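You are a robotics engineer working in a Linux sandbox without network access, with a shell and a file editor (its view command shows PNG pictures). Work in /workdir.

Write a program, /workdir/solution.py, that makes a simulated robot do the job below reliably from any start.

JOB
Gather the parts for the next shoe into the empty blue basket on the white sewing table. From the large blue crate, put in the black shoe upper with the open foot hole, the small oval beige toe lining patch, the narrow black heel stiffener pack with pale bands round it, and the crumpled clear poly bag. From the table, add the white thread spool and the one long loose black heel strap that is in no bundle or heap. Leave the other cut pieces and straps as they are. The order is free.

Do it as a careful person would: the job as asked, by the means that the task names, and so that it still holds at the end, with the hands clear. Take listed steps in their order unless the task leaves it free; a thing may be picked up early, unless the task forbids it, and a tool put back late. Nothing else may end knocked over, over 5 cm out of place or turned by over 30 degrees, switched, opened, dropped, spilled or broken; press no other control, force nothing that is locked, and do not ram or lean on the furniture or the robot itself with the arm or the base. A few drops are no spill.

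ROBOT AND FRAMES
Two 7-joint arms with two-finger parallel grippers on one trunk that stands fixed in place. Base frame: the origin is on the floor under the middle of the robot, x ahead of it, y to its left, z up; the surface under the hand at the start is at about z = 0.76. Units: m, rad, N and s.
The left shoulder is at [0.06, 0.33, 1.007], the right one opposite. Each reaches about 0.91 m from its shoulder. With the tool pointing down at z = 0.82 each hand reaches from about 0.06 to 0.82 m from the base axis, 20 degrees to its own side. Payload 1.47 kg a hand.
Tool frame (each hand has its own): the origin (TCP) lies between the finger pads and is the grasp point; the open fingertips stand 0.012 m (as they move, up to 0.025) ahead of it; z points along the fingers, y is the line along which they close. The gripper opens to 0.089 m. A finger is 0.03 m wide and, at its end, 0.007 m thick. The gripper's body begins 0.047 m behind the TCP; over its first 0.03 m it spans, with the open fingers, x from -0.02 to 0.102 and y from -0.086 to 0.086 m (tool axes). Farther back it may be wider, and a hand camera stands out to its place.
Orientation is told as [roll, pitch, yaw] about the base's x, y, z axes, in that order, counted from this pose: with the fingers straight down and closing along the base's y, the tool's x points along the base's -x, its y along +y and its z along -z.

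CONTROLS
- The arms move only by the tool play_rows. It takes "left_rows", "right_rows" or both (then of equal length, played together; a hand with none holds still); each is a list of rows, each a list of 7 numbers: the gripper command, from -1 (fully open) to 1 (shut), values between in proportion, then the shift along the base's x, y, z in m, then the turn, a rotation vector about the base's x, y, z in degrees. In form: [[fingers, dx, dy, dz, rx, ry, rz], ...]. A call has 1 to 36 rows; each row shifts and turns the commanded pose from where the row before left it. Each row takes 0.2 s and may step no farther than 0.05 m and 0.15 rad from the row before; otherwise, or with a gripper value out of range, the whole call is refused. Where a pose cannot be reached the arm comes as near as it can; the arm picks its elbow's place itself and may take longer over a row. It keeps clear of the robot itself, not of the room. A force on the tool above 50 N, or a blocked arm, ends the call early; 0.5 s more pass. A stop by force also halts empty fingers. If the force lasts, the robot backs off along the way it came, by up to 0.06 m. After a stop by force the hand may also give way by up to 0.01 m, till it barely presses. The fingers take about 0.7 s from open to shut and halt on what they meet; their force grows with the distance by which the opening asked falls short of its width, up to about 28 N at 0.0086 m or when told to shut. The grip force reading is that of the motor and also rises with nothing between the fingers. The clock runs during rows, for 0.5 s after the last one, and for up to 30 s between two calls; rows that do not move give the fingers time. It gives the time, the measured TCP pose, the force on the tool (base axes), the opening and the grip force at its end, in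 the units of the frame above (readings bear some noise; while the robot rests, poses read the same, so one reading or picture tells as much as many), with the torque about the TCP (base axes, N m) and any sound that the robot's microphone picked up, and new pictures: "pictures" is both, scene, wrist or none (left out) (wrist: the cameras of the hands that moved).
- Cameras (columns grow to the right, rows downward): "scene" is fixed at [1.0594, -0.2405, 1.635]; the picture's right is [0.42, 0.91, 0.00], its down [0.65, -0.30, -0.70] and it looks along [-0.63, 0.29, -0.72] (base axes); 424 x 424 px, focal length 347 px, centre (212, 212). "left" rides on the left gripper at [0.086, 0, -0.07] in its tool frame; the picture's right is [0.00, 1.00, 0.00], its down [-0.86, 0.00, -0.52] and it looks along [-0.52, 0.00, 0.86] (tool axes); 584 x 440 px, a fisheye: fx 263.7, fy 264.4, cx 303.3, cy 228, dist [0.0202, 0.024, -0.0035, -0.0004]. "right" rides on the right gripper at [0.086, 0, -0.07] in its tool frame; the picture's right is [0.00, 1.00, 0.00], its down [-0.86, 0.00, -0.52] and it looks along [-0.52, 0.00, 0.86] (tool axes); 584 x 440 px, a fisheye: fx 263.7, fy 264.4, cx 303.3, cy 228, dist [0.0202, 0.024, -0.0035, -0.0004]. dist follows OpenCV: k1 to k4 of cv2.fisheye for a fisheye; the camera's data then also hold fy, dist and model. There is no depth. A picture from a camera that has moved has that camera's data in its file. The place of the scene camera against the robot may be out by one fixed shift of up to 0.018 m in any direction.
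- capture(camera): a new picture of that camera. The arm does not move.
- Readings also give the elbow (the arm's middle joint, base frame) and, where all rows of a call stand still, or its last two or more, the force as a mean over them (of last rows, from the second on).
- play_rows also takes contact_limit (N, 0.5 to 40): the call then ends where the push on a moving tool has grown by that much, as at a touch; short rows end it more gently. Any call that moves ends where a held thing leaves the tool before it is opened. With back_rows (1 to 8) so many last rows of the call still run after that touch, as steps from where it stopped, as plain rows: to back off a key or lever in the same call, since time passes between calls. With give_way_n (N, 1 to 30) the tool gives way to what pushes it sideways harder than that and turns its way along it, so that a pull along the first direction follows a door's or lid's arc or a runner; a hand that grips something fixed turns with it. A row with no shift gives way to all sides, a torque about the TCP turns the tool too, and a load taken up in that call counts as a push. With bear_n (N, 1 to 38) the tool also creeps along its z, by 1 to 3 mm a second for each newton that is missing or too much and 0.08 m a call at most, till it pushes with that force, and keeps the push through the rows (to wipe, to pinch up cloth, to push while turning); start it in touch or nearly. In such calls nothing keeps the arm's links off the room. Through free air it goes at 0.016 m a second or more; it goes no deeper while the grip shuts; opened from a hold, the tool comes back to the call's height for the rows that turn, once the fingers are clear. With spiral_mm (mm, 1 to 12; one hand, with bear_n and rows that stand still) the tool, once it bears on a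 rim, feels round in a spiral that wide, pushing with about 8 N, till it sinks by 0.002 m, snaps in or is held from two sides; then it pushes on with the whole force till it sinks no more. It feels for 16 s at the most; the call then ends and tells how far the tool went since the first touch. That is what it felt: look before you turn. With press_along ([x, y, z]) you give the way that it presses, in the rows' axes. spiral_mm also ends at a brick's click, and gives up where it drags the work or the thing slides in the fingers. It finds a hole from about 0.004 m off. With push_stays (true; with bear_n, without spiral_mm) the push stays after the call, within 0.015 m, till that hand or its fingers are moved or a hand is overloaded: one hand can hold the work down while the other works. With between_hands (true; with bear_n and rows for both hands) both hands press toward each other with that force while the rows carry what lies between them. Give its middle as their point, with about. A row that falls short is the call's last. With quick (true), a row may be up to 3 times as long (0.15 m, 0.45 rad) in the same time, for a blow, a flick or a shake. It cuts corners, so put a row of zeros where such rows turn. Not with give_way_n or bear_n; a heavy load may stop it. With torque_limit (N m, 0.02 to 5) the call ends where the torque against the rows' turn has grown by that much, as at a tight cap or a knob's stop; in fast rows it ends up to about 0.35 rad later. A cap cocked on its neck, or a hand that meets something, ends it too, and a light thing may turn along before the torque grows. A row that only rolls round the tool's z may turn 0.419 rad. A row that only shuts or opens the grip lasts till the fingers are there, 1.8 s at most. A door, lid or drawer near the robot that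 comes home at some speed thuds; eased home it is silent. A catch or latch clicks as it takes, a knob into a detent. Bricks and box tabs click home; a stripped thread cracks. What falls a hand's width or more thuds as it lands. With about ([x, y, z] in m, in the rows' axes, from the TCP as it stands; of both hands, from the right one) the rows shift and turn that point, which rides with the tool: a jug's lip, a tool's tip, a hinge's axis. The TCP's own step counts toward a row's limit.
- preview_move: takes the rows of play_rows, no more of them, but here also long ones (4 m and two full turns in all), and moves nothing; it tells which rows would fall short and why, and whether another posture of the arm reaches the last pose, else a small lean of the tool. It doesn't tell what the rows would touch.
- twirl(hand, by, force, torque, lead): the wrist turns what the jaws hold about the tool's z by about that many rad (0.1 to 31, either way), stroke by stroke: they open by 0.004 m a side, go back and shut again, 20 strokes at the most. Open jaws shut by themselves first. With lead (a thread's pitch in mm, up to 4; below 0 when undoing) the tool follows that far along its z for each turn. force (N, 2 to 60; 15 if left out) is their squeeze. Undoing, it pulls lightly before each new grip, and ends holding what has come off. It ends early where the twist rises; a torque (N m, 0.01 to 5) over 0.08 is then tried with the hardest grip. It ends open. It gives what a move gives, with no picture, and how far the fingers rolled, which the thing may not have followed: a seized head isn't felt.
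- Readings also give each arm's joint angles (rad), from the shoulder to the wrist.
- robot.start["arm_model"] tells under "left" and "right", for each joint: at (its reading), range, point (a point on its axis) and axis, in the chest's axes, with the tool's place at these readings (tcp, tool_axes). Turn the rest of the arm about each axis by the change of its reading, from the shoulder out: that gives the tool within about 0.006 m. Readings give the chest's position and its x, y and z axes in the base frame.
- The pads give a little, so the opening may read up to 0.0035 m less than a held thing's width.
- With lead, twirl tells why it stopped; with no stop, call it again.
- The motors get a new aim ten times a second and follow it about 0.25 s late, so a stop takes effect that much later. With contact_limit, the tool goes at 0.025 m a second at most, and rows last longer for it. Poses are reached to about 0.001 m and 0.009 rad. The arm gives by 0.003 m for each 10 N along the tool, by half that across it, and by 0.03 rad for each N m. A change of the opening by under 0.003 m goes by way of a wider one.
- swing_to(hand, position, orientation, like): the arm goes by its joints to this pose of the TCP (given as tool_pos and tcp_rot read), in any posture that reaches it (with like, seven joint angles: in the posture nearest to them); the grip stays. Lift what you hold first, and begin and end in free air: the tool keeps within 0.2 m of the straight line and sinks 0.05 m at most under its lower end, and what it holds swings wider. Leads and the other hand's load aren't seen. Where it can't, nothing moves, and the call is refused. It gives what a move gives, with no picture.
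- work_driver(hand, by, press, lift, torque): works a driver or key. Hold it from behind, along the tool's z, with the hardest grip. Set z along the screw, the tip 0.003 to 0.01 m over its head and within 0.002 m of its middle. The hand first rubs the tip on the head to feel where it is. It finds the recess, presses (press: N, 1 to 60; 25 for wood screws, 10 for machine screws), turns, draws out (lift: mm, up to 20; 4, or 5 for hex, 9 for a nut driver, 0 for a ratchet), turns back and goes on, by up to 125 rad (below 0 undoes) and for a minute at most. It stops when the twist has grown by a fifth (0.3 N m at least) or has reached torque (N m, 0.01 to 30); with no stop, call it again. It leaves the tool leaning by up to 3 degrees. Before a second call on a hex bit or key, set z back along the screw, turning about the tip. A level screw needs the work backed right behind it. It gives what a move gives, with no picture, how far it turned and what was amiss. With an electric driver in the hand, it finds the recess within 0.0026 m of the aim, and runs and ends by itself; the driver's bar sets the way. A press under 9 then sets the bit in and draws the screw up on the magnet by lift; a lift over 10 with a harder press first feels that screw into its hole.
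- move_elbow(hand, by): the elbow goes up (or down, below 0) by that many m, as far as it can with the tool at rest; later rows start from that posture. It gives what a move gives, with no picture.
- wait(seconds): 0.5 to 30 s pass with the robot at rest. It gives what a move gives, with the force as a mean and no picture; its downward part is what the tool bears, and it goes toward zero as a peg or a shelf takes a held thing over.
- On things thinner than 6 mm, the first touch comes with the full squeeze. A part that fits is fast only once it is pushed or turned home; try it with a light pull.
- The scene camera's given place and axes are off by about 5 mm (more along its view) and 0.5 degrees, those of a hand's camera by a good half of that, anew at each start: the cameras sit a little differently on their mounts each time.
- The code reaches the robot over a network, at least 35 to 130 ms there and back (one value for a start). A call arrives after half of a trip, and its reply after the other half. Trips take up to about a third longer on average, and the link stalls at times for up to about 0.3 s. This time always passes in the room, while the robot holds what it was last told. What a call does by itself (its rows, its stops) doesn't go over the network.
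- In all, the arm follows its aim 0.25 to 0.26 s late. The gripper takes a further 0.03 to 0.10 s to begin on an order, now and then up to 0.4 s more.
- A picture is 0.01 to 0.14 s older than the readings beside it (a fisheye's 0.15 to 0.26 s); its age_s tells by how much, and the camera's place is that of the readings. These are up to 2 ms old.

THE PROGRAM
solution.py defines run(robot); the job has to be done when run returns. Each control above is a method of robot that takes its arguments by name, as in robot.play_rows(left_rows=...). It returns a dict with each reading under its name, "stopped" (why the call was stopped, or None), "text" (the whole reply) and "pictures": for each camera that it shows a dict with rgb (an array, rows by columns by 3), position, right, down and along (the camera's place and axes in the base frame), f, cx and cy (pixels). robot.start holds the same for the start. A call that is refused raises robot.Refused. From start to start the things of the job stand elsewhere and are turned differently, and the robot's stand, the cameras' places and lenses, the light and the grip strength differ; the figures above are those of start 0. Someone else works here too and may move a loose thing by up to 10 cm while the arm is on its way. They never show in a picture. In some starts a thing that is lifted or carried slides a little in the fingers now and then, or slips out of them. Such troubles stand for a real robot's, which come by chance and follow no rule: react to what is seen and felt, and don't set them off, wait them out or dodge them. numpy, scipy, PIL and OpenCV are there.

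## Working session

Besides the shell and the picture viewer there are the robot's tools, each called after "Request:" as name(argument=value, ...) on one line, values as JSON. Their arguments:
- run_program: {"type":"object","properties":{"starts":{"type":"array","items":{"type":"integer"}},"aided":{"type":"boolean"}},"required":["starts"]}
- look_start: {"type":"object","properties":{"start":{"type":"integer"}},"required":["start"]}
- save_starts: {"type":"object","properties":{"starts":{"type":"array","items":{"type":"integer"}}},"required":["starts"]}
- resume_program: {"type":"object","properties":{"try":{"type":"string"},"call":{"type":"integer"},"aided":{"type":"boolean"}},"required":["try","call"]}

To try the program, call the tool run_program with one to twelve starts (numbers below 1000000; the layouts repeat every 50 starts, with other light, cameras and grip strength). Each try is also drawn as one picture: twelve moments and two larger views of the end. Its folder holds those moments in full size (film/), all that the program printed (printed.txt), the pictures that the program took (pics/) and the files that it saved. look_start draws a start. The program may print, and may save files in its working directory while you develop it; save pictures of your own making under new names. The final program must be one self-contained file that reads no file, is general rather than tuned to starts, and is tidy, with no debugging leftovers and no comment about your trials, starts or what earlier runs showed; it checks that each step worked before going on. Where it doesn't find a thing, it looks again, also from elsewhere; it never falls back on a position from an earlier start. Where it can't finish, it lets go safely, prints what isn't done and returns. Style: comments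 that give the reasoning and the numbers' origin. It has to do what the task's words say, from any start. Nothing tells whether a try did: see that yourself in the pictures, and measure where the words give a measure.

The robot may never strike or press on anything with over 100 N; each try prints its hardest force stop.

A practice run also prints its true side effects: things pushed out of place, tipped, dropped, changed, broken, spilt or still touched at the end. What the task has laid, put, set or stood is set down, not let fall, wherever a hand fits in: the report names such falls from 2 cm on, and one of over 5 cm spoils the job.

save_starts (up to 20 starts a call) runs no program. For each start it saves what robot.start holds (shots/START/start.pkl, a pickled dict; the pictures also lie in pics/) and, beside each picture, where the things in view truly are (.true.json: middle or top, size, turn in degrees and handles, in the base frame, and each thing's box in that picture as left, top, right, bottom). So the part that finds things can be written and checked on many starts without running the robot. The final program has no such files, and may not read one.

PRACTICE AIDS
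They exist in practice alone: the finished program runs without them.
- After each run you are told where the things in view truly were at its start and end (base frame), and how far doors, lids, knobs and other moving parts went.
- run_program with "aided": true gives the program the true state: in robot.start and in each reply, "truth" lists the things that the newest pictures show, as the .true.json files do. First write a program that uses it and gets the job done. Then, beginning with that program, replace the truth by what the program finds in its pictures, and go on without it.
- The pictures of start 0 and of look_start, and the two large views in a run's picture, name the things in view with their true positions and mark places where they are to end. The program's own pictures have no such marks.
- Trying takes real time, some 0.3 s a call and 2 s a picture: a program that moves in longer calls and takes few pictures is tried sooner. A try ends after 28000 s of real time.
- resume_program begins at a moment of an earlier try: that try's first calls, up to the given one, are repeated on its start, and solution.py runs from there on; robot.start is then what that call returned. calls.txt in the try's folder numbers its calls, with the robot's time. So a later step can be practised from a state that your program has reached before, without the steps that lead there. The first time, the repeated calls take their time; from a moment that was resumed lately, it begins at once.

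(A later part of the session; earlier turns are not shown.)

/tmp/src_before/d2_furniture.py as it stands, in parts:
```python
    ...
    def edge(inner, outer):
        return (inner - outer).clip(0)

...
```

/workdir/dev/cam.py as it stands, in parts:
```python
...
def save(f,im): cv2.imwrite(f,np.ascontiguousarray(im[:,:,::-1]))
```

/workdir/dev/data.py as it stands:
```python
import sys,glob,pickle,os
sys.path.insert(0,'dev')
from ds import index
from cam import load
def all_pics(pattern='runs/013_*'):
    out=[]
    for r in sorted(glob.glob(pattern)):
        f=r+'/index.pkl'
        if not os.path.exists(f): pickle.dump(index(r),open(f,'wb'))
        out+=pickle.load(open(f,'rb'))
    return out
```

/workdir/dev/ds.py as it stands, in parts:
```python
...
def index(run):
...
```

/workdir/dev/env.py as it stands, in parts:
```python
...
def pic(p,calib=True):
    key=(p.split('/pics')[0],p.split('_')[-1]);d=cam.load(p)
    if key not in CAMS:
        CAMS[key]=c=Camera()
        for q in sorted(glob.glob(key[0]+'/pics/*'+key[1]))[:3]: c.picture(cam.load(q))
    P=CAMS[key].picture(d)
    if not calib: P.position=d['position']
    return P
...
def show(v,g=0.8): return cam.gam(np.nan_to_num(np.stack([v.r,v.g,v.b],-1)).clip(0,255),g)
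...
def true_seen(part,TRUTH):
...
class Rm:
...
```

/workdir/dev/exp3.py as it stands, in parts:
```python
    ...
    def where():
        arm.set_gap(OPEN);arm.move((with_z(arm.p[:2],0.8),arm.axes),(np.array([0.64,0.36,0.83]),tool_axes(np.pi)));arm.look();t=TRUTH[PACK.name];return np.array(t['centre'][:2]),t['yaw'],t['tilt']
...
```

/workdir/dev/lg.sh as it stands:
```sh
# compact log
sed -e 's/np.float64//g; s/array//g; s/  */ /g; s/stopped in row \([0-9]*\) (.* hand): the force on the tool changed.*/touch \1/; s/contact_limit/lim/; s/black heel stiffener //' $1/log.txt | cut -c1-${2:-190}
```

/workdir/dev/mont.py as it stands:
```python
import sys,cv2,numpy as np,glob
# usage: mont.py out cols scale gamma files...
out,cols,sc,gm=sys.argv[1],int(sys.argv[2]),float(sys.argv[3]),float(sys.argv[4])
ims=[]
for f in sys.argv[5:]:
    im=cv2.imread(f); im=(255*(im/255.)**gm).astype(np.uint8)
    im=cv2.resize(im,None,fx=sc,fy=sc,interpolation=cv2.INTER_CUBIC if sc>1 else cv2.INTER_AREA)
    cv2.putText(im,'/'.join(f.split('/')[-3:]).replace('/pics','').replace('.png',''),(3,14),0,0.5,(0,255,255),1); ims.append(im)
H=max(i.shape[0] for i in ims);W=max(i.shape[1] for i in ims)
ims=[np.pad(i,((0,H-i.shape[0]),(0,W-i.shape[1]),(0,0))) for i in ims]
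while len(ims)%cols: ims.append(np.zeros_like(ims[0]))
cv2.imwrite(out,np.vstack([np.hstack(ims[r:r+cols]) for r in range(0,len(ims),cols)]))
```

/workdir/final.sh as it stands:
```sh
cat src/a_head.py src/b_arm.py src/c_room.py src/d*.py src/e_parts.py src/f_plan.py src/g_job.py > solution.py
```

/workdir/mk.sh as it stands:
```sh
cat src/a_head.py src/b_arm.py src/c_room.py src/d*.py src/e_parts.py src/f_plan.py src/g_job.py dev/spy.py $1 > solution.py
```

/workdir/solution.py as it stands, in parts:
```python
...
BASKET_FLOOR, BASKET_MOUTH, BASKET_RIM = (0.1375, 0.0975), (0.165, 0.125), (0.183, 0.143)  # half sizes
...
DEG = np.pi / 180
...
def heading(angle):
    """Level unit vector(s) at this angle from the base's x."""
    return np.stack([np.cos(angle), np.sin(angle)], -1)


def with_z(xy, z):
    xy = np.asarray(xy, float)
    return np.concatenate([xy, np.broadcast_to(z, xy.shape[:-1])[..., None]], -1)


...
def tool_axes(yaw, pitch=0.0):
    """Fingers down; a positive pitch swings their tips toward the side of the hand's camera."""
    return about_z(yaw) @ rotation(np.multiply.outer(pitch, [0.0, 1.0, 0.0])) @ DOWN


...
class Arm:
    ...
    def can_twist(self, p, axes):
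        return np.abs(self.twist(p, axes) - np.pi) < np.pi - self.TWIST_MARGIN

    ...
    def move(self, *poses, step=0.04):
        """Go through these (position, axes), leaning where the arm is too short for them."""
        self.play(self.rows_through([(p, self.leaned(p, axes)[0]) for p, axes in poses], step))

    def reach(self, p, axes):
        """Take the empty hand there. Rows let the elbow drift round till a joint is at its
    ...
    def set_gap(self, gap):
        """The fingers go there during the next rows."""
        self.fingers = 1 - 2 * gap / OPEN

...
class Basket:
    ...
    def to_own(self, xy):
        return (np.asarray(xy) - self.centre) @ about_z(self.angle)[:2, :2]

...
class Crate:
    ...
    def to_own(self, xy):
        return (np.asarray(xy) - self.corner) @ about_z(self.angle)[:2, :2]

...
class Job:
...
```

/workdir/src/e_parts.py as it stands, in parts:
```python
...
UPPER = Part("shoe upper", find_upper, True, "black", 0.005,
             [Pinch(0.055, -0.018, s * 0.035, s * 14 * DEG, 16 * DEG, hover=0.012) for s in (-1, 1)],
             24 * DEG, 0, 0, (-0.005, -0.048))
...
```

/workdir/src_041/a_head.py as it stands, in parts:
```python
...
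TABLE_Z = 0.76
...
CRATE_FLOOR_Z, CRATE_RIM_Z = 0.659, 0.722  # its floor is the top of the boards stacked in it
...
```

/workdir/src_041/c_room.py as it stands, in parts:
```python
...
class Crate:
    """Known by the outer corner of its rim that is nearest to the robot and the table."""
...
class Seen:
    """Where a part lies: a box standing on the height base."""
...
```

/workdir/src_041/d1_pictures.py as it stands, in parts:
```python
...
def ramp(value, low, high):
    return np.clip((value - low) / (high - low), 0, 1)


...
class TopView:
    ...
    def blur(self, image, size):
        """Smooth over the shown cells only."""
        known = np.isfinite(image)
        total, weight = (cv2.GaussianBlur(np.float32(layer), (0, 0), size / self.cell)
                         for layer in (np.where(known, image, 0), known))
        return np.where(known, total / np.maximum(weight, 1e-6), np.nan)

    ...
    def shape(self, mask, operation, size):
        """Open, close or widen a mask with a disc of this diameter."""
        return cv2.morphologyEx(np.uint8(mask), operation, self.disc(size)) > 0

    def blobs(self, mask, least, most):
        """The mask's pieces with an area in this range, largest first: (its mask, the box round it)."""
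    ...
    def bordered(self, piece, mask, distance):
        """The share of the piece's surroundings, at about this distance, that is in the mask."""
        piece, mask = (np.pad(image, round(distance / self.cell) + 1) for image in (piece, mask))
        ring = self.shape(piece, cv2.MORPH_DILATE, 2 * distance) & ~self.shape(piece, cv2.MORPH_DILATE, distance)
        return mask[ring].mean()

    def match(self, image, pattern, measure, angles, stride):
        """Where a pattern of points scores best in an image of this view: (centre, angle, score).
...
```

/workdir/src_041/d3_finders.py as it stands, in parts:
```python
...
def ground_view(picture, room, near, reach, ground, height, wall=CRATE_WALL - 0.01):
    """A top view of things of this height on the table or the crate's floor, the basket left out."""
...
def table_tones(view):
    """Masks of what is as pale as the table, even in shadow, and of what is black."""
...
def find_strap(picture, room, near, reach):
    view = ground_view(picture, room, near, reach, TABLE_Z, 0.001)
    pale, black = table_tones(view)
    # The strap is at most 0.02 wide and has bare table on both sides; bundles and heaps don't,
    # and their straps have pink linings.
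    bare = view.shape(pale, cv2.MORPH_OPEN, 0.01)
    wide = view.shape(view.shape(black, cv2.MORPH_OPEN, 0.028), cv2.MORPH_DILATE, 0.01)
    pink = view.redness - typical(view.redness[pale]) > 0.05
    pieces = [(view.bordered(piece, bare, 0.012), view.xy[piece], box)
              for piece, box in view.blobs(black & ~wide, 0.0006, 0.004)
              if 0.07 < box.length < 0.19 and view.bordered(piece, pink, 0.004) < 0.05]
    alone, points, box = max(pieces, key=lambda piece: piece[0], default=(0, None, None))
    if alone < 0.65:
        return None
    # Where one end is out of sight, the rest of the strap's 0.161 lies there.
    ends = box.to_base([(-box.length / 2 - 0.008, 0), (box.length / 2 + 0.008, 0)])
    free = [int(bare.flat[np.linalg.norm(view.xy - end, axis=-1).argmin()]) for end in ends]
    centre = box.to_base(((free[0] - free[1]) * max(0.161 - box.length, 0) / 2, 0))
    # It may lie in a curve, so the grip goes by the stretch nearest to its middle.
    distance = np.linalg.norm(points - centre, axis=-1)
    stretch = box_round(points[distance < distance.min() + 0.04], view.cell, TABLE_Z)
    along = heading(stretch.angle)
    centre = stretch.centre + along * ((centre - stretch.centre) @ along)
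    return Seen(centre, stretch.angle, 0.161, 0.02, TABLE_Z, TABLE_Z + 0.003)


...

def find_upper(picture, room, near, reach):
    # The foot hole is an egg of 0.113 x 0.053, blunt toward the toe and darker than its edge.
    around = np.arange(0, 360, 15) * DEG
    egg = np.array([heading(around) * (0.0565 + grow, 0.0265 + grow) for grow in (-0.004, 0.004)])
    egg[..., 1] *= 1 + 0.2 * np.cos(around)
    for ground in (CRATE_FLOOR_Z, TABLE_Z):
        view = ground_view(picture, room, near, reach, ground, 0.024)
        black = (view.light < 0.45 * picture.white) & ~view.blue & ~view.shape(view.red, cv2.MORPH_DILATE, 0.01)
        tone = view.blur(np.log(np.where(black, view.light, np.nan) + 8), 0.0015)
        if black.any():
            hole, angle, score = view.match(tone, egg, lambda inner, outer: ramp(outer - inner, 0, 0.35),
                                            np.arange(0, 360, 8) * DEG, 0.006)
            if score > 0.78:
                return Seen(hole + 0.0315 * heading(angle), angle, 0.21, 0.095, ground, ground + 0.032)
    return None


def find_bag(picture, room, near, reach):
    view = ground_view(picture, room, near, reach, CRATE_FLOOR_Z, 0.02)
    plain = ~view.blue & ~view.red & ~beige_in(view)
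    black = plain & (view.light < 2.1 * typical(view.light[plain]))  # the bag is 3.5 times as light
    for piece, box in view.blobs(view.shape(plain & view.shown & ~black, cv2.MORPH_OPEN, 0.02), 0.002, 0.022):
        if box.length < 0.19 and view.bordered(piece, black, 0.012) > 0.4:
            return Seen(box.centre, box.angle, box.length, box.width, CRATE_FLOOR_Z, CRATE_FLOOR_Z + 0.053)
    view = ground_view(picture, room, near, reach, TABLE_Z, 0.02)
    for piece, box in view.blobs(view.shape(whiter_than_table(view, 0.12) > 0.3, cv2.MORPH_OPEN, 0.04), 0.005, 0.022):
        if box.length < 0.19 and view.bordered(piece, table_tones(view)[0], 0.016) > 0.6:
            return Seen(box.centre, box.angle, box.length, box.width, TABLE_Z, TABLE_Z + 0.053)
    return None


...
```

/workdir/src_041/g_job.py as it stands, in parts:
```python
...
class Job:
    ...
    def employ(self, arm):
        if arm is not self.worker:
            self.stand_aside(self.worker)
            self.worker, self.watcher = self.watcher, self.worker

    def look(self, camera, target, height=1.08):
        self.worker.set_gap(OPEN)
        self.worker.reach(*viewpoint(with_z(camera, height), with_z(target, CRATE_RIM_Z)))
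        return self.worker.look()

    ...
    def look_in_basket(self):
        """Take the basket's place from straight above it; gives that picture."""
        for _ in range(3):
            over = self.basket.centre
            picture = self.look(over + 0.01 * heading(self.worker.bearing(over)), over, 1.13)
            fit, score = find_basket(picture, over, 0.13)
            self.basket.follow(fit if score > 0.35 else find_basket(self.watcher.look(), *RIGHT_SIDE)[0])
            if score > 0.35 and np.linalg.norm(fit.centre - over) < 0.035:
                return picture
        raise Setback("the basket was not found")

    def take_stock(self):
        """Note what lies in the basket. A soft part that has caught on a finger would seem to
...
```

```bash
cd /workdir && cat > dev/far.py <<'E'


# ======== temporary: first pushes the basket away from the left arm
survey_=Job.survey
def survey(self):
    arm=self.watcher;b=TRUTH['blue basket'];B=Basket(b['centre'][:2],b['yaw']*DEG)
    n=min((heading(B.angle+k*np.pi/2) for k in range(4)),key=lambda n:n[1]);wall=np.abs(B.to_own(B.centre+n))@BASKET_FLOOR
    arm.set_gap(0.03);axes=tool_axes(np.arctan2(n[1],n[0])+np.pi)
    if not arm.can_twist(with_z(B.centre,0.8),axes): axes=tool_axes(np.arctan2(n[1],n[0]))
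    arm.reach(with_z(B.centre,0.8),axes);arm.move((with_z(B.centre+n*(wall-0.01+0.095),0.8),axes),step=0.008)
    arm.move((with_z(B.centre+n*0.095,0.8),axes),(with_z(B.centre+n*0.095,1.0),axes))
    survey_(self)
Job.survey=survey
E
sh mk.sh dev/far.py; python3 -m py_compile solution.py
```

```text
(no output)
```

Request:
run_program(starts=[515,509,531], aided=true)

```text
start 515: the program crashed; ended at 29 s after 13 calls; force stops 0; side effects: basket done was pushed out of place; picture: runs/042_start515/film.png
truly, at the start (base frame, m): shoe upper middle [0.536, 0.403, 0.674]; blue basket middle [0.382, -0.377, 0.813], turned 74.0 degrees; toe lining patch middle [0.648, 0.194, 0.719]; black heel stiffener pack middle [0.679, 0.197, 0.689], turned -90.0 degrees; empty poly bag middle [0.78, 0.28, 0.676]; white thread spool middle [0.579, -0.052, 0.789], turned 23.0 degrees; long loose heel strap middle [0.616, -0.054, 0.761]
truly, at the end (base frame, m): shoe upper middle [0.536, 0.403, 0.674]; blue basket middle [0.34, -0.526, 0.813], turned 73.0 degrees; toe lining patch middle [0.648, 0.194, 0.719]; black heel stiffener pack middle [0.679, 0.197, 0.689], turned -90.0 degrees; empty poly bag middle [0.78, 0.28, 0.676]; white thread spool middle [0.579, -0.052, 0.789], turned 23.0 degrees; long loose heel strap middle [0.616, -0.054, 0.761]; presser lifter middle [0.633, -0.508, 1.034], turned to -0.0 degrees (shut 0.0, open 60.0); thread tension knob middle [0.651, -0.478, 1.062], turned to 0.0 degrees (shut -60.0, open 60.0); pre-tension knob middle [0.654, -0.477, 1.115], turned to 0.0 degrees (shut -60.0, open 60.0); eye guard middle [0.673, -0.413, 0.988], turned to 0.0 degrees (shut 0.0, open 80.0); speed dial middle [0.633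, -0.712, 0.981], turned to -60.0 degrees (shut -60.0, open 60.0); green sew key middle [0.639, -0.701, 1.032], slid to -0.0 (shut 0.0, open 0.002); stitch length dial middle [0.66, -0.62, 1.112], turned to 0.0 degrees (shut -60.0, open 60.0); counter reset key middle [0.639, -0.733, 1.032], slid to -0.0 (shut 0.0, open 0.002); power switch middle [0.636, -0.765, 0.986], slid to 0.016 (shut 0.0, open 0.016)
truly, parts that move: presser lifter turns from 0 (shut) to 60 (open) degrees: -0 at the start, -0 to -0 on the way, -0 at the end; eye guard turns from 0 (shut) to 80 (open) degrees: 0 at the start, 0 to 0 on the way, 0 at the end; thread tension knob turns from -60 (shut) to 60 (open) degrees: 0 at the start, 0 to 0 on the way, 0 at the end; pre-tension knob turns from -60 (shut) to 60 (open) degrees: 0 at the start, 0 to 0 on the way, 0 at the end; needle bar slides from 0 (shut) to 32 (open) mm: 0 at the start, 0 to 0 on the way, 0 at the end; presser roller turns from 0 (shut) to 360 (open) degrees: 0 at the start, 0 to 0 on the way, 0 at the end; bobbin slide plate slides from 0 (shut) to 31 (open) mm: 0 at the start, 0 to 0 on the way, 0 at the end; presser bar slides from 0 (shut) to 13 (open) mm: -0 at the start, -0 to -0 on the way, -0 at the end
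ing exception:

Traceback (most recent call last):
  File "solution.py", line 1356, in g
    try: return f(self,*a)
                ~^^^^^^^^^
  File "solution.py", line 1065, in survey
    self.take_stock()
    ~~~~~~~~~~~~~~~^^
  File "solution.py", line 1356, in g
    try: return f(self,*a)
                ~^^^^^^^^^
  File "solution.py", line 1091, in take_stock
    self.shake_off()
    ~~~~~~~~~~~~~~^^
  File "solution.py", line 1356, in g
    try: return f(self,*a)
                ~^^^^^^^^^
  File "solution.py", line 1100, in shake_off
    arm.carry(*mouth)
    ~~~~~~~~~^^^^^^^^
  File "solution.py", line 241, in carry
    self.swing(p + 0.05 * UP, axes)
    ~~~~~~~~~~^^^^^^^^^^^^^^^^^^^^^
  File "solution.py", line 257, in swing
    self.swing_once(p, axes, like)
    ~~~~~~~~~~~~~~~^^^^^^^^^^^^^^^
  File "solution.py", line 263, in swing_once
    reply = self.link.call("swing_to", hand=self.name, position=p.tolist(), like=[float(q) for q in like],
  File "solution.py", line 120, in call
    raise OutOfReach(refusal) from refusal
<run_path>.OutOfReach: it found no way there; nothing moved

During handling of the above exception, another exception occurred:

Traceback (most recent call last):
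  File "solution.py", line 1366, in run
    t=time.time();run_(Spy(robot));print('wall %.0f'%(time.time()-t))
                  ~~~~^^^^^^^^^^^^
  File "solution.py", line 1317, in run
    tried("the job", job.do)
    ~~~~~^^^^^^^^^^^^^^^^^^^
  File "solution.py", line 1308, in tried
    step(*arguments)
    ~~~~^^^^^^^^^^^^
  File "solution.py", line 1298, in do
    self.survey()
    ~~~~~~~~~~~^^
  File "solution.py", line 1378, in survey
    survey_(self)
    ~~~~~~~^^^^^^
  File "solution.py", line 1359, in g
    if after: after(self)
              ~~~~~^^^^^^
  File "solution.py", line 1363, in <lambda>
    spy('survey',lambda:'survey',lambda self:log('   CRATE',self.crate.corner,self.crate.angle/DEG,DEBUG,short(TRUTH.get(PACK.name))));spy('left_outside',lambda:'sweep');spy('recover',lambda p:'recover '+p.name)
                                                            ^^^^^^^^^^^^^^^^^
AttributeError: 'NoneType' object has no attribute 'corner'

start 509: the program ran to its end; ended at 572 s after 275 calls; force stops 0; side effects: basket done was pushed out of place; picture: runs/042_start509/film.png
truly, at the start (base frame, m): shoe upper middle [0.536, 0.403, 0.674]; blue basket middle [0.404, -0.321, 0.813], turned 177.0 degrees; toe lining patch middle [0.648, 0.194, 0.719]; black heel stiffener pack middle [0.679, 0.197, 0.689], turned -90.0 degrees; empty poly bag middle [0.78, 0.28, 0.676]; white thread spool middle [0.576, -0.098, 0.786], turned 176.0 degrees; long loose heel strap middle [0.616, -0.054, 0.761]
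truly, at the end (base frame, m): shoe upper middle [0.361, -0.505, 0.815]; blue basket middle [0.396, -0.475, 0.813], turned 177.0 degrees; toe lining patch middle [0.415, -0.481, 0.767]; black heel stiffener pack middle [0.372, -0.431, 0.795], turned -87.0 degrees; empty poly bag middle [0.317, -0.509, 0.779]; white thread spool middle [0.504, -0.45, 0.79], turned -6.0 degrees; long loose heel strap middle [0.353, -0.538, 0.769]; presser lifter middle [0.633, -0.508, 1.034], turned to -0.0 degrees (shut 0.0, open 60.0); thread tension knob middle [0.651, -0.478, 1.062], turned to 0.0 degrees (shut -60.0, open 60.0); pre-tension knob middle [0.654, -0.477, 1.115], turned to 0.0 degrees (shut -60.0, open 60.0); eye guard middle [0.673, -0.413, 0.988], turned to 0.0 degrees (shut 0.0, open 80.0); stitch length dial middle [0.66, -0.62, 1.112], turned to 0.0 degrees (shut -60.0, open 60.0); presser roller middle [0.722, -0.406, 0.944], turned to 0.0 degrees (shut 0.0, open 360.0); bobbin slide plate middle [0.722, -0.45, 0.928], slid to 0.0 (shut 0.0, open 0.031); feed wheel middle [0.722, -0.406, 0.918], turned to 0.0 degrees (shut 0.0, open 360.0); presser bar middle [0.738, -0.404, 0.994], slid to -0.0 (shut 0.0, open 0.013)
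truly, parts that move: eye guard turns from 0 (shut) to 80 (open) degrees: 0 at the start, 0 to 0 on the way, 0 at the end; presser lifter turns from 0 (shut) to 60 (open) degrees: -0 at the start, -0 to -0 on the way, -0 at the end; thread tension knob turns from -60 (shut) to 60 (open) degrees: 0 at the start, 0 to 0 on the way, 0 at the end; pre-tension knob turns from -60 (shut) to 60 (open) degrees: 0 at the start, 0 to 0 on the way, 0 at the end; needle bar slides from 0 (shut) to 32 (open) mm: 0 at the start, 0 to 0 on the way, 0 at the end; presser roller turns from 0 (shut) to 360 (open) degrees: 0 at the start, 0 to 0 on the way, 0 at the end; presser bar slides from 0 (shut) to 13 (open) mm: -0 at the start, -0 to -0 on the way, -0 at the end; bobbin slide plate slides from 0 (shut) to 31 (open) mm: 0 at the start, 0 to 0 on the way, 0 at the end
shoe upper: it was not found
Not seen in the basket: shoe upper
wall 1740

start 531: the program ran to its end; ended at 361 s after 165 calls; force stops 0; side effects: basket done was pushed out of place; picture: runs/042_start531/film.png
truly, at the start (base frame, m): shoe upper middle [0.536, 0.403, 0.674]; blue basket middle [0.37, -0.276, 0.813], turned -6.0 degrees; toe lining patch middle [0.648, 0.194, 0.719]; black heel stiffener pack middle [0.679, 0.197, 0.689], turned -90.0 degrees; empty poly bag middle [0.78, 0.28, 0.676]; white thread spool middle [0.713, 0.02, 0.786], turned -96.0 degrees; long loose heel strap middle [0.616, -0.054, 0.761]
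truly, at the end (base frame, m): shoe upper middle [0.357, -0.466, 0.776]; blue basket middle [0.349, -0.418, 0.813], turned -6.0 degrees; toe lining patch middle [0.345, -0.467, 0.769]; black heel stiffener pack middle [0.32, -0.38, 0.795], turned -97.0 degrees; empty poly bag middle [0.308, -0.455, 0.803]; white thread spool middle [0.454, -0.397, 0.79], turned -156.0 degrees; cut quarter piece middle [0.71, 0.44, 0.662]; cut quarter piece middle [0.715, 0.43, 0.66]; cut quarter piece middle [0.675, 0.45, 0.661]; red basket middle [0.988, 0.324, 0.829], turned -27.0 degrees; cut quarter piece middle [0.69, 0.49, 0.664]; cut quarter piece middle [0.71, 0.5, 0.661]; black insole board pack middle [0.626, 0.4, 0.617], turned -90.0 degrees; cut quarter piece middle [0.68, 0.52, 0.66]; sole-shaped cloth blank middle [0.975, 0.339, 0.768]; strap snippet middle [0.805, 0.02, 0.761]
truly, parts that move: eye guard turns from 0 (shut) to 80 (open) degrees: 0 at the start, 0 to 0 on the way, 0 at the end; thread tension knob turns from -60 (shut) to 60 (open) degrees: 0 at the start, 0 to 0 on the way, 0 at the end; presser lifter turns from 0 (shut) to 60 (open) degrees: -0 at the start, -0 to -0 on the way, -0 at the end; pre-tension knob turns from -60 (shut) to 60 (open) degrees: 0 at the start, 0 to 0 on the way, 0 at the end; needle bar slides from 0 (shut) to 32 (open) mm: 0 at the start, 0 to 0 on the way, 0 at the end; presser roller turns from 0 (shut) to 360 (open) degrees: 0 at the start, 0 to 0 on the way, 0 at the end; presser bar slides from 0 (shut) to 13 (open) mm: -0 at the start, -0 to -0 on the way, -0 at the end; bobbin slide plate slides from 0 (shut) to 31 (open) mm: 0 at the start, 0 to 0 on the way, 0 at the end
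All six parts are in the basket.
wall 1226
```

```bash
cd /workdir && sh dev/lg.sh runs/042_start515 170 | tail -14; echo; sh dev/lg.sh runs/042_start509 200 | grep -n "==\|FIND\|BASKET\|SHORT\|REFUSED" | cut -c1-230 | sed -n 20,130p
```

```text
== survey survey
5 17.6 swin r 0 [ 0.2496 -0.6271 1.2174] [ 0. -22. 62.] F [-0.8, 0.1, 0.3] gap 0.0295 0.1 q [-0.4 -0.2 -0.7 1.4 0.2 2. 1. ] 
== take_stock check
6 21.1 swin l 0 [0.2032 0.011 1.0803] [ -0. 0. 114.] F [-0.3, 0.6, 0.6] gap 0.0885 0.1 q [ 1.1 -0.4 0. 2.1 0. 1.4 -0. ] 
7 23.1 swin l 0 [ 0.3634 -0.3427 1.0323] [ 0. 21. 114.] F [-0.4, 0.1, -0.8] gap 0.0885 0.1 q [ 1.1 0.7 0. 1. -0. 1.1 0. ] 
8 23.8 play l 1 {'pictures': 'wrist'} [ 0.3633 -0.3426 1.0327] [ 0. 22. 114.] F [0.0, 0.0, -0.2] gap 0.0885 0.0 q [ 1.1 0.7 0. 1. -0. 1.1 0. ] 
9 25.5 swin l 0 [ 0.3265 -0.4861 1.0329] [ 0. 50. 108.] F [-0.6, 0.1, 0.6] gap 0.0885 0.0 q [ 1.2 1. 0.1 0.8 -0.1 0.5 0. ] 
10 26.3 play l 1 {'pictures': 'wrist'} [ 0.3262 -0.486 1.0333] [ 0. 50. 108.] F [0.1, -0.2, -0.1] gap 0.0885 0.0 q [ 1.2 1. 0.1 0.8 -0.1 0.5 0. ] 
== shake_off shake
11 27.8 play l 5 [ 0.3354 -0.5118 0.9286] [ 0. 50. 108.] F [-0.6, 0.2, -0.1] gap 0.0194 0.0 q [ 1.2 1.3 0.1 0.4 -0.1 0.5 0. ] 
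 SHORT left hand out of reach, approached as far as the arm can: row 4 (row 4: the arm is stretched; short by 0.022 m and 0.0 rad)
12 28.8 play l 2 [ 0.3359 -0.5122 1.0002] [ 0. 62. 108.] F [0.6, -0.3, 0.3] gap 0.0194 0.1 q [ 1.3 1.1 0. 0.8 0. 0.1 -0. ] 
REFUSED swing_to it found no way there; nothing moved
 BASKET [ 0.3405 -0.5287] 73.5 {} true {'centre': [0.34, -0.526, 0.813], 'yaw': 73.0, 'tilt': 0} None

75:== basket_has_moved watch
77: BASKET [ 0.3963 -0.4742] 178.0 {} true {'centre': [0.396, -0.475, 0.813], 'yaw': 177.0, 'tilt': 0} {'black': 0.0, 'beige': 0.0, 'pale': 0.0042}
81:== take_stock check
85: BASKET [ 0.3971 -0.4742] 177.8 {} true {'centre': [0.396, -0.475, 0.813], 'yaw': 177.0, 'tilt': 0} {'black': 0.0013, 'beige': 0.0, 'pale': 0.0042}
86:== approach close toe lining patch
87:== search search toe lining patch
92: FIND toe lining patch (([0.6489, 0.1938]), 179, (0.12), (0.07), 0.7190000000000001, True) {} true {'centre': [0.648, 0.194, 0.719], 'top_z': 0.719}
96: FIND toe lining patch (([0.646 , 0.1939]), 179, (0.12), (0.071), 0.7190000000000001, True) {} true {'centre': [0.648, 0.194, 0.719], 'top_z': 0.719}
102:== basket_has_moved watch
104: BASKET [ 0.3971 -0.4742] 177.8 {} true {'centre': [0.396, -0.475, 0.813], 'yaw': 177.0, 'tilt': 0} {'black': 0.0013, 'beige': 0.0, 'pale': 0.0042}
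108:== basket_has_moved watch
110: BASKET [ 0.3971 -0.4742] 177.8 {} true {'centre': [0.396, -0.475, 0.813], 'yaw': 177.0, 'tilt': 0} {'black': 0.0013, 'beige': 0.0, 'pale': 0.0042}
114:== take_stock check
118: BASKET [ 0.397 -0.4769] 176.8 {} true {'centre': [0.396, -0.475, 0.813], 'yaw': 177.0, 'tilt': 0} {'black': 0.0014, 'beige': 0.0, 'pale': 0.0025}
119:== approach close toe lining patch
120:== search search toe lining patch
125: FIND toe lining patch None {} true {'centre': [0.383, -0.069, 0.764], 'top_z': 0.771}
130: FIND toe lining patch (([ 0.38 , -0.0694]), 133, (0.106), (0.069), 0.76, False) {} true {'centre': [0.383, -0.069, 0.764], 'top_z': 0.771}
136: FIND toe lining patch (([ 0.3804, -0.068 ]), 134, (0.108), (0.07), 0.76, False) {} true {'centre': [0.383, -0.069, 0.764], 'top_z': 0.771}
142:== basket_has_moved watch
144: BASKET [ 0.397 -0.4769] 176.8 {} true {'centre': [0.396, -0.475, 0.813], 'yaw': 177.0, 'tilt': 0} {'black': 0.0014, 'beige': 0.0, 'pale': 0.0025}
148:== basket_has_moved watch
150: BASKET [ 0.397 -0.4769] 176.8 {} true {'centre': [0.396, -0.475, 0.813], 'yaw': 177.0, 'tilt': 0} {'black': 0.0014, 'beige': 0.0, 'pale': 0.0025}
154:== take_stock check
158: BASKET [ 0.3963 -0.4741] 178.0 {} true {'centre': [0.396, -0.475, 0.813], 'yaw': 177.0, 'tilt': 0} {'black': 0.0011, 'beige': 0.0047, 'pale': 0.0044}
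159:== approach close shoe upper
160:== search search shoe upper
165: FIND shoe upper (([0.537 , 0.4206]), 78, 0.21, 0.095, 0.659, False) {} true {'centre': [0.536, 0.403, 0.674], 'top_z': 0.691}
169: FIND shoe upper (([0.5363, 0.4206]), 76, 0.21, 0.095, 0.659, False) {} true {'centre': [0.536, 0.403, 0.674], 'top_z': 0.691}
175:== basket_has_moved watch
177: BASKET [ 0.3963 -0.4741] 178.0 {} true {'centre': [0.396, -0.475, 0.813], 'yaw': 177.0, 'tilt': 0} {'black': 0.0011, 'beige': 0.0047, 'pale': 0.0044}
181:== basket_has_moved watch
183: BASKET [ 0.3963 -0.4741] 178.0 {} true {'centre': [0.396, -0.475, 0.813], 'yaw': 177.0, 'tilt': 0} {'black': 0.0011, 'beige': 0.0047, 'pale': 0.0044}
187:== take_stock check
191: BASKET [ 0.3972 -0.477 ] 176.8 {} true {'centre': [0.396, -0.475, 0.813], 'yaw': 177.0, 'tilt': 0} {'black': 0.001, 'beige': 0.0047, 'pale': 0.0024}
192:== approach close shoe upper
193:== search search shoe upper
198: FIND shoe upper None {} true {'centre': [0.364, -0.071, 0.776], 'top_z': 0.792}
203: FIND shoe upper None {} true {'centre': [0.364, -0.071, 0.776], 'top_z': 0.792}
206: FIND shoe upper None {} true {'centre': [0.364, -0.071, 0.776], 'top_z': 0.792}
209: FIND shoe upper None {} true {'centre': [0.364, -0.071, 0.776], 'top_z': 0.792}
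213: FIND shoe upper None {} true {'centre': [0.364, -0.071, 0.776], 'top_z': 0.792}
218: FIND shoe upper None {} true {'centre': [0.364, -0.071, 0.776], 'top_z': 0.792}
219:== recover recover shoe upper
222:== take_stock check
225: BASKET [ 0.3972 -0.4768] 176.6 {} true {'centre': [0.396, -0.475, 0.813], 'yaw': 177.0, 'tilt': 0} {'black': 0.001, 'beige': 0.0047, 'pale': 0.0024}
226:== approach close pack
227:== search search pack
232: FIND pack (([0.6823, 0.1975]), -1, 0.19, 0.066, 0.659, False) {} true {'centre': [0.679, 0.197, 0.689], 'yaw': -90.0, 'tilt': 0}
236: FIND pack (([0.674 , 0.1953]), 0, 0.19, 0.066, 0.659, False) {} true {'centre': [0.679, 0.197, 0.689], 'yaw': -90.0, 'tilt': 0}
246:== basket_has_moved watch
248: BASKET [ 0.3972 -0.4768] 176.6 {} true {'centre': [0.396, -0.475, 0.813], 'yaw': 177.0, 'tilt': 0} {'black': 0.001, 'beige': 0.0047, 'pale': 0.0024}
251:== basket_has_moved watch
253: BASKET [ 0.3972 -0.4768] 176.6 {} true {'centre': [0.396, -0.475, 0.813], 'yaw': 177.0, 'tilt': 0} {'black': 0.001, 'beige': 0.0047, 'pale': 0.0024}
256:== take_stock check
260: BASKET [ 0.3966 -0.4767] 176.8 {} true {'centre': [0.396, -0.475, 0.813], 'yaw': 177.0, 'tilt': 0} {'black': 0.001, 'beige': 0.0047, 'pale': 0.0025}
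261:== approach close pack
262:== search search pack
267: FIND pack None {} true {'centre': [0.386, -0.066, 0.792], 'yaw': -90.0, 'tilt': 0}
272: FIND pack (([ 0.4145, -0.0646]), 1, 0.19, 0.066, 0.76, False) {} true {'centre': [0.386, -0.066, 0.792], 'yaw': -90.0, 'tilt': 0}
278: FIND pack (([ 0.3787, -0.0649]), 1, 0.19, 0.066, 0.76, False) {} true {'centre': [0.386, -0.066, 0.792], 'yaw': -90.0, 'tilt': 0}
283: FIND pack (([ 0.3787, -0.0649]), 0, 0.19, 0.066, 0.76, False) {} true {'centre': [0.386, -0.066, 0.792], 'yaw': -90.0, 'tilt': 0}
289:== basket_has_moved watch
291: BASKET [ 0.3966 -0.4767] 176.8 {} true {'centre': [0.396, -0.475, 0.813], 'yaw': 177.0, 'tilt': 0} {'black': 0.001, 'beige': 0.0047, 'pale': 0.0025}
294:== basket_has_moved watch
296: BASKET [ 0.3966 -0.4767] 176.8 {} true {'centre': [0.396, -0.475, 0.813], 'yaw': 177.0, 'tilt': 0} {'black': 0.001, 'beige': 0.0047, 'pale': 0.0025}
299:== take_stock check
303: BASKET [ 0.3964 -0.474 ] 177.9 {} true {'centre': [0.396, -0.475, 0.813], 'yaw': 177.0, 'tilt': 0} {'black': 0.0154, 'beige': 0.0033, 'pale': 0.0055}
304:== approach close empty poly bag
305:== search search empty poly bag
310: FIND empty poly bag (([0.7621, 0.2885]), 159, (0.141), (0.105), 0.659, False) {} true {'centre': [0.771, 0.292, 0.677], 'top_z': 0.713}
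314: FIND empty poly bag (([0.7543, 0.2956]), 175, (0.112), (0.089), 0.659, False) {} true {'centre': [0.771, 0.292, 0.677], 'top_z': 0.713}
321:== basket_has_moved watch
323: BASKET [ 0.3964 -0.474 ] 177.9 {} true {'centre': [0.396, -0.475, 0.813], 'yaw': 177.0, 'tilt': 0} {'black': 0.0154, 'beige': 0.0033, 'pale': 0.0055}
326:== basket_has_moved watch
328: BASKET [ 0.3964 -0.474 ] 177.9 {} true {'centre': [0.396, -0.475, 0.813], 'yaw': 177.0, 'tilt': 0} {'black': 0.0154, 'beige': 0.0033, 'pale': 0.0055}
332:== take_stock check
336: BASKET [ 0.3973 -0.4769] 176.8 {} true {'centre': [0.396, -0.475, 0.813], 'yaw': 177.0, 'tilt': 0} {'black': 0.0151, 'beige': 0.0027, 'pale': 0.0121}
337:== left_outside sweep
346: FIND white thread spool None {} true {'centre': [0.504, -0.45, 0.79], 'yaw': -6.0, 'tilt': 0}
347: FIND white thread spool None {} true {'centre': [0.504, -0.45, 0.79], 'yaw': -6.0, 'tilt': 0}
348: FIND long loose heel strap (([ 0.3602, -0.1103]), 174, 0.161, 0.02, 0.76, False) {} true {'centre': [0.386, -0.531, 0.771], 'top_z': 0.779}
349: FIND toe lining patch None {} true {'centre': [0.415, -0.481, 0.766], 'top_z': 0.781}
350: FIND toe lining patch None {} true {'centre': [0.415, -0.481, 0.766], 'top_z': 0.781}
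351: FIND shoe upper None {} true {'centre': [0.364, -0.071, 0.775], 'top_z': 0.791}
352: FIND shoe upper None {} true {'centre': [0.364, -0.071, 0.775], 'top_z': 0.791}
353: FIND pack None {} true {'centre': [0.373, -0.431, 0.795], 'yaw': -87.0, 'tilt': 0}
354: FIND pack None {} true {'centre': [0.373, -0.431, 0.795], 'yaw': -87.0, 'tilt': 0}
355: FIND empty poly bag None {} true {'centre': [0.36, -0.51, 0.782], 'top_z': 0.813}
356: FIND empty poly bag None {} true {'centre': [0.36, -0.51, 0.782], 'top_z': 0.813}
357:== approach close long loose heel strap
358:== search search long loose heel strap
363: FIND long loose heel strap (([ 0.3622, -0.1099]), 174, 0.161, 0.02, 0.76, False) {} true {'centre': [0.386, -0.531, 0.771], 'top_z': 0.779}
369: FIND long loose heel strap (([ 0.3327, -0.0873]), 120, 0.161, 0.02, 0.76, False) {} true {'centre': [0.386, -0.531, 0.771], 'top_z': 0.779}
374: FIND long loose heel strap (([ 0.3258, -0.0845]), 109, 0.161, 0.02, 0.76, False) {} true {'centre': [0.386, -0.531, 0.771], 'top_z': 0.779}
380:== basket_has_moved watch
382: BASKET [ 0.3973 -0.4769] 176.8 {} true {'centre': [0.396, -0.475, 0.813], 'yaw': 177.0, 'tilt': 0} {'black': 0.0151, 'beige': 0.0027, 'pale': 0.0121}
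386:== basket_has_moved watch
388: BASKET [ 0.3973 -0.4769] 176.8 {} true {'centre': [0.396, -0.475, 0.813], 'yaw': 177.0, 'tilt': 0} {'black': 0.0151, 'beige': 0.0027, 'pale': 0.0121}
392:== take_stock check
396: BASKET [ 0.3962 -0.4737] 177.9 {} true {'centre': [0.396, -0.475, 0.813], 'yaw': 177.0, 'tilt': 0} {'black': 0.0227, 'beige': 0.0004, 'pale': 0.007}
```

```bash
cd /workdir && cat > /tmp/a.py <<'E'
exec(open('dev/env.py').read())
import os
d='runs/042_start509';fs=sorted(f for f in os.listdir(d+'/pics') if f.endswith('.png') and 'scene' not in f)
tr=[json.loads(l) for l in open(d+'/truth.jsonl')];tr=[t for t in tr if t['cam']!='scene']
print(len(fs),len(tr))
out=[]
for f,t in zip(fs,tr):
    u=[x for x in t['truth'] or [] if x['name']=='shoe upper']
    if u and abs(u[0]['centre'][1]+0.071)<0.01: out.append(f);print(f,t['label'],np.round(t['position'],2))
E
python3 /tmp/a.py
```

```text
63 63
159_right.png watch [ 0.2  -0.72  1.25]
171_left.png check [ 0.39 -0.45  1.14]
175_left.png search shoe upper [0.72 0.3  1.08]
179_left.png search shoe upper [ 0.7  -0.03  1.08]
182_left.png search shoe upper [0.61 0.12 1.08]
184_left.png search shoe upper [0.49 0.12 1.08]
188_left.png search shoe upper [0.61 0.54 1.08]
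192_left.png search shoe upper [ 0.54 -0.24  1.08]
196_left.png check [ 0.39 -0.45  1.14]
201_left.png search black heel stiffener pack [0.72 0.31 1.08]
204_left.png close black heel stiffener pack [0.77 0.2  0.9 ]
215_right.png watch [ 0.2  -0.72  1.25]
219_right.png watch [ 0.2  -0.72  1.25]
224_left.png check [ 0.39 -0.45  1.14]
228_left.png search black heel stiffener pack [0.72 0.31 1.08]
233_left.png search black heel stiffener pack [ 0.7  -0.04  1.08]
238_right.png close black heel stiffener pack [ 0.5  -0.06  1.  ]
242_right.png close black heel stiffener pack [ 0.46 -0.06  1.  ]
249_left.png watch [0.3  0.45 1.25]
252_left.png watch [0.3  0.45 1.25]
257_right.png check [ 0.41 -0.48  1.13]
262_left.png search empty poly bag [0.72 0.31 1.08]
265_left.png close empty poly bag [0.75 0.32 0.92]
273_right.png watch [ 0.2  -0.72  1.25]
276_right.png watch [ 0.2  -0.72  1.25]
283_left.png check [ 0.39 -0.45  1.14]
287_left.png sweep [ 0.7  -0.03  1.08]
291_left.png sweep [0.72 0.31 1.08]
295_left.png search long loose heel strap [ 0.7  -0.03  1.08]
301_right.png close long loose heel strap [ 0.37 -0.02  0.94]
305_right.png close long loose heel strap [ 0.41 -0.04  0.94]
```

```bash
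cd /workdir && P=runs/042_start509/pics; python3 dev/mont.py viz/u.png 3 0.8 0.7 $P/179_left.png $P/182_left.png $P/184_left.png $P/192_left.png $P/301_right.png $P/305_right.png
```

```text
(no output)
```

View /workdir/viz/u.png

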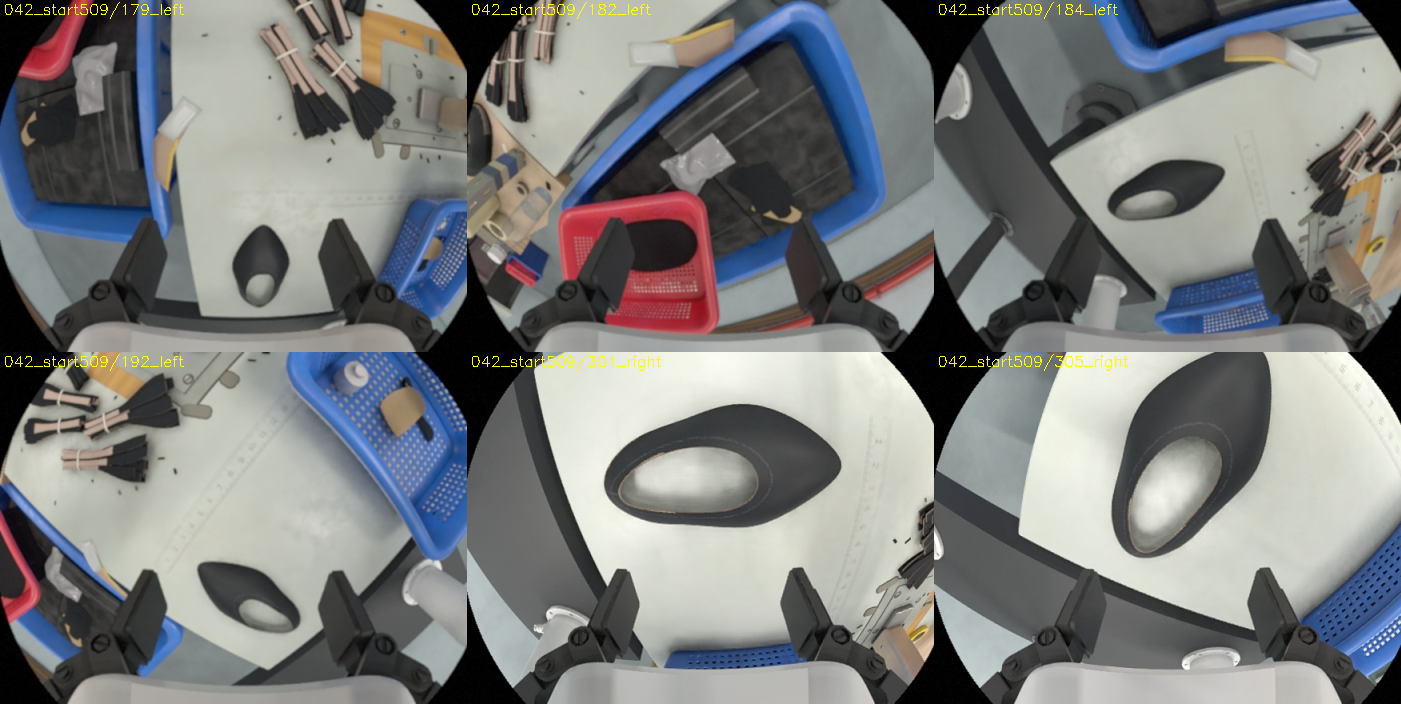

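```bash
cd /workdir && python3 - <<'E'
p='src/d3_finders.py';s=open(p).read()
old=s[s.index("def find_upper("):s.index("def find_bag(")]
new='''def find_upper(picture, room, near, reach):
    def upper(hole, angle, ground):
        return Seen(hole + 0.0315 * heading(angle), angle, 0.21, 0.095, ground, ground + 0.032)

    # The foot hole is an egg of 0.113 x 0.053, blunt toward the toe. In the crate it is darker
    # than its edge.
    around = np.arange(0, 360, 15) * DEG
    egg = np.array([heading(around) * (0.0565 + grow, 0.0265 + grow) for grow in (-0.004, 0.004)])
    egg[..., 1] *= 1 + 0.2 * np.cos(around)
    view = ground_view(picture, room, near, reach, CRATE_FLOOR_Z, 0.024)
    black = (view.light < 0.45 * picture.white) & ~view.blue & ~view.shape(view.red, cv2.MORPH_DILATE, 0.01)
    if black.any():
        tone = view.blur(np.log(np.where(black, view.light, np.nan) + 8), 0.0015)
        hole, angle, score = view.match(tone, egg, lambda inner, outer: ramp(outer - inner, 0, 0.35),
                                        np.arange(0, 360, 8) * DEG, 0.006)
        if score > 0.78:
            return upper(hole, angle, CRATE_FLOOR_Z)
    # The upper has no sole, so the table shows through the hole. Most of its black is at the toe.
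    view = ground_view(picture, room, near, reach, TABLE_Z, 0.024)
    pale, black = table_tones(view)
    for piece, box in view.blobs(view.shape(pale, cv2.MORPH_OPEN, 0.016), 0.002, 0.007):
        if box.length < 0.13 and view.bordered(piece, black, 0.008) > 0.75:
            nearby = black & (np.linalg.norm(view.xy - box.centre, axis=-1) < 0.13)
            toe = view.xy[nearby].mean(0) - box.centre
            return upper(box.centre, box.angle + np.pi * (toe @ heading(box.angle) < 0), TABLE_Z)
    return None


'''
s=s.replace(old,new)
a='''    # and their straps have pink linings.
    bare = view.shape(pale, cv2.MORPH_OPEN, 0.01)
'''
b='''    # and their straps have pink linings. The table within a shoe upper's foot hole doesn't count.
    bare = view.shape(pale, cv2.MORPH_OPEN, 0.01) & ~ndimage.binary_fill_holes(black)
'''
assert a in s;s=s.replace(a,b);open(p,'w').write(s)
p='src/g_job.py';s=open(p).read()
a='''            over = self.basket.centre
            picture = self.look(over + 0.01'''
b='''            over = self.basket.centre
            if np.linalg.norm(over - self.worker.shoulder[:2]) > 0.85:  # too far to look down into it
                self.employ(self.watcher)
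            picture = self.look(over + 0.01'''
assert a in s;s=s.replace(a,b)
a='''        self.take_stock()
        for y in (0.38, 0.25, 0.5):'''
b='''        self.take_stock()
        self.employ(self.left)
        for y in (0.38, 0.25, 0.5):'''
assert a in s;s=s.replace(a,b);open(p,'w').write(s)
E
cat dev/data.py | head -30; cat > /tmp/a.py <<'E'
exec(open('dev/env.py').read())
d='runs/042_start509/pics/';room=Rm(Basket((0.396,-0.475),177*DEG),Crate((0.41,0.118),0.))
for f,near,reach in(('179_left',(0.62,-0.03),0.42),('184_left',(0.43,-0.02),0.42),('192_left',(0.5,-0.19),0.42),('233_left',(0.62,-0.03),0.42),('287_left',(0.62,-0.03),0.42),('301_right',(0.37,-0.07),0.24),('305_right',(0.37,-0.07),0.24)):
    P=pic(d+f+'.png');s=find_upper(P,room,np.array(near),reach);t=find_strap(P,room,np.array(near),reach)
    print(f,s and (s.centre.round(3),round(s.angle/DEG)),'strap',t and t.centre)
tr=[json.loads(l) for l in open('runs/042_start509/truth.jsonl')]
u=[x for t in tr for x in t['truth'] or [] if x['name']=='shoe upper' and abs(x['centre'][1]+0.071)<0.01][-1];s=true_seen(UPPER,{UPPER.name:u});print(s.centre,s.angle/DEG)
E
python3 /tmp/a.py
```

```text
import sys,glob,pickle,os
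sys.path.insert(0,'dev')
from ds import index
from cam import load
def all_pics(pattern='runs/013_*'):
    out=[]
    for r in sorted(glob.glob(pattern)):
        f=r+'/index.pkl'
        if not os.path.exists(f): pickle.dump(index(r),open(f,'wb'))
        out+=pickle.load(open(f,'rb'))
    return out
179_left None strap [ 0.36006727 -0.10913322]
184_left None strap [ 0.33261664 -0.02962269]
192_left None strap None
233_left None strap None
287_left None strap [ 0.35991866 -0.1101074 ]
301_right (array([ 0.379, -0.069]), 359) strap None
305_right (array([ 0.38, -0.07]), 358) strap None
[ 0.38325 -0.0735 ] -1.3229929851674325
```

```bash
cd /workdir && cat > /tmp/a.py <<'E'
exec(open('dev/env.py').read())
d='runs/042_start509/pics/';room=Rm(Basket((0.396,-0.475),177*DEG),Crate((0.41,0.118),0.));ims=[]
for f,near,reach in(('179_left',(0.62,-0.03),0.42),('184_left',(0.43,-0.02),0.42),('192_left',(0.5,-0.19),0.42),('301_right',(0.37,-0.07),0.24)):
    P=pic(d+f+'.png');v=ground_view(P,room,np.array((0.37,-0.07)),0.17,TABLE_Z,0.024);pale,black=table_tones(v)
    ims.append(np.vstack([show(v),np.uint8(np.stack([pale*255,black*255,black*0],-1))]))
    print(f,[(round(b.length,3),round(b.width,3),round(p.sum()*4e-6,4),round(v.bordered(p,black,0.008),2)) for p,b in v.blobs(v.shape(pale,cv2.MORPH_OPEN,0.016),0.0005,0.01)])
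from PIL import Image;Image.fromarray(np.uint8(np.hstack(ims))).resize((1368,684)).save('viz/u.png')
E
python3 /tmp/a.py
```

```text
179_left [(np.float64(0.099), np.float64(0.056), np.float64(0.0045), np.float64(0.75)), (np.float64(0.075), np.float64(0.043), np.float64(0.0016), np.float64(0.0))]
184_left []
192_left []
301_right [(np.float64(0.11), np.float64(0.056), np.float64(0.0048), np.float64(0.93))]
```

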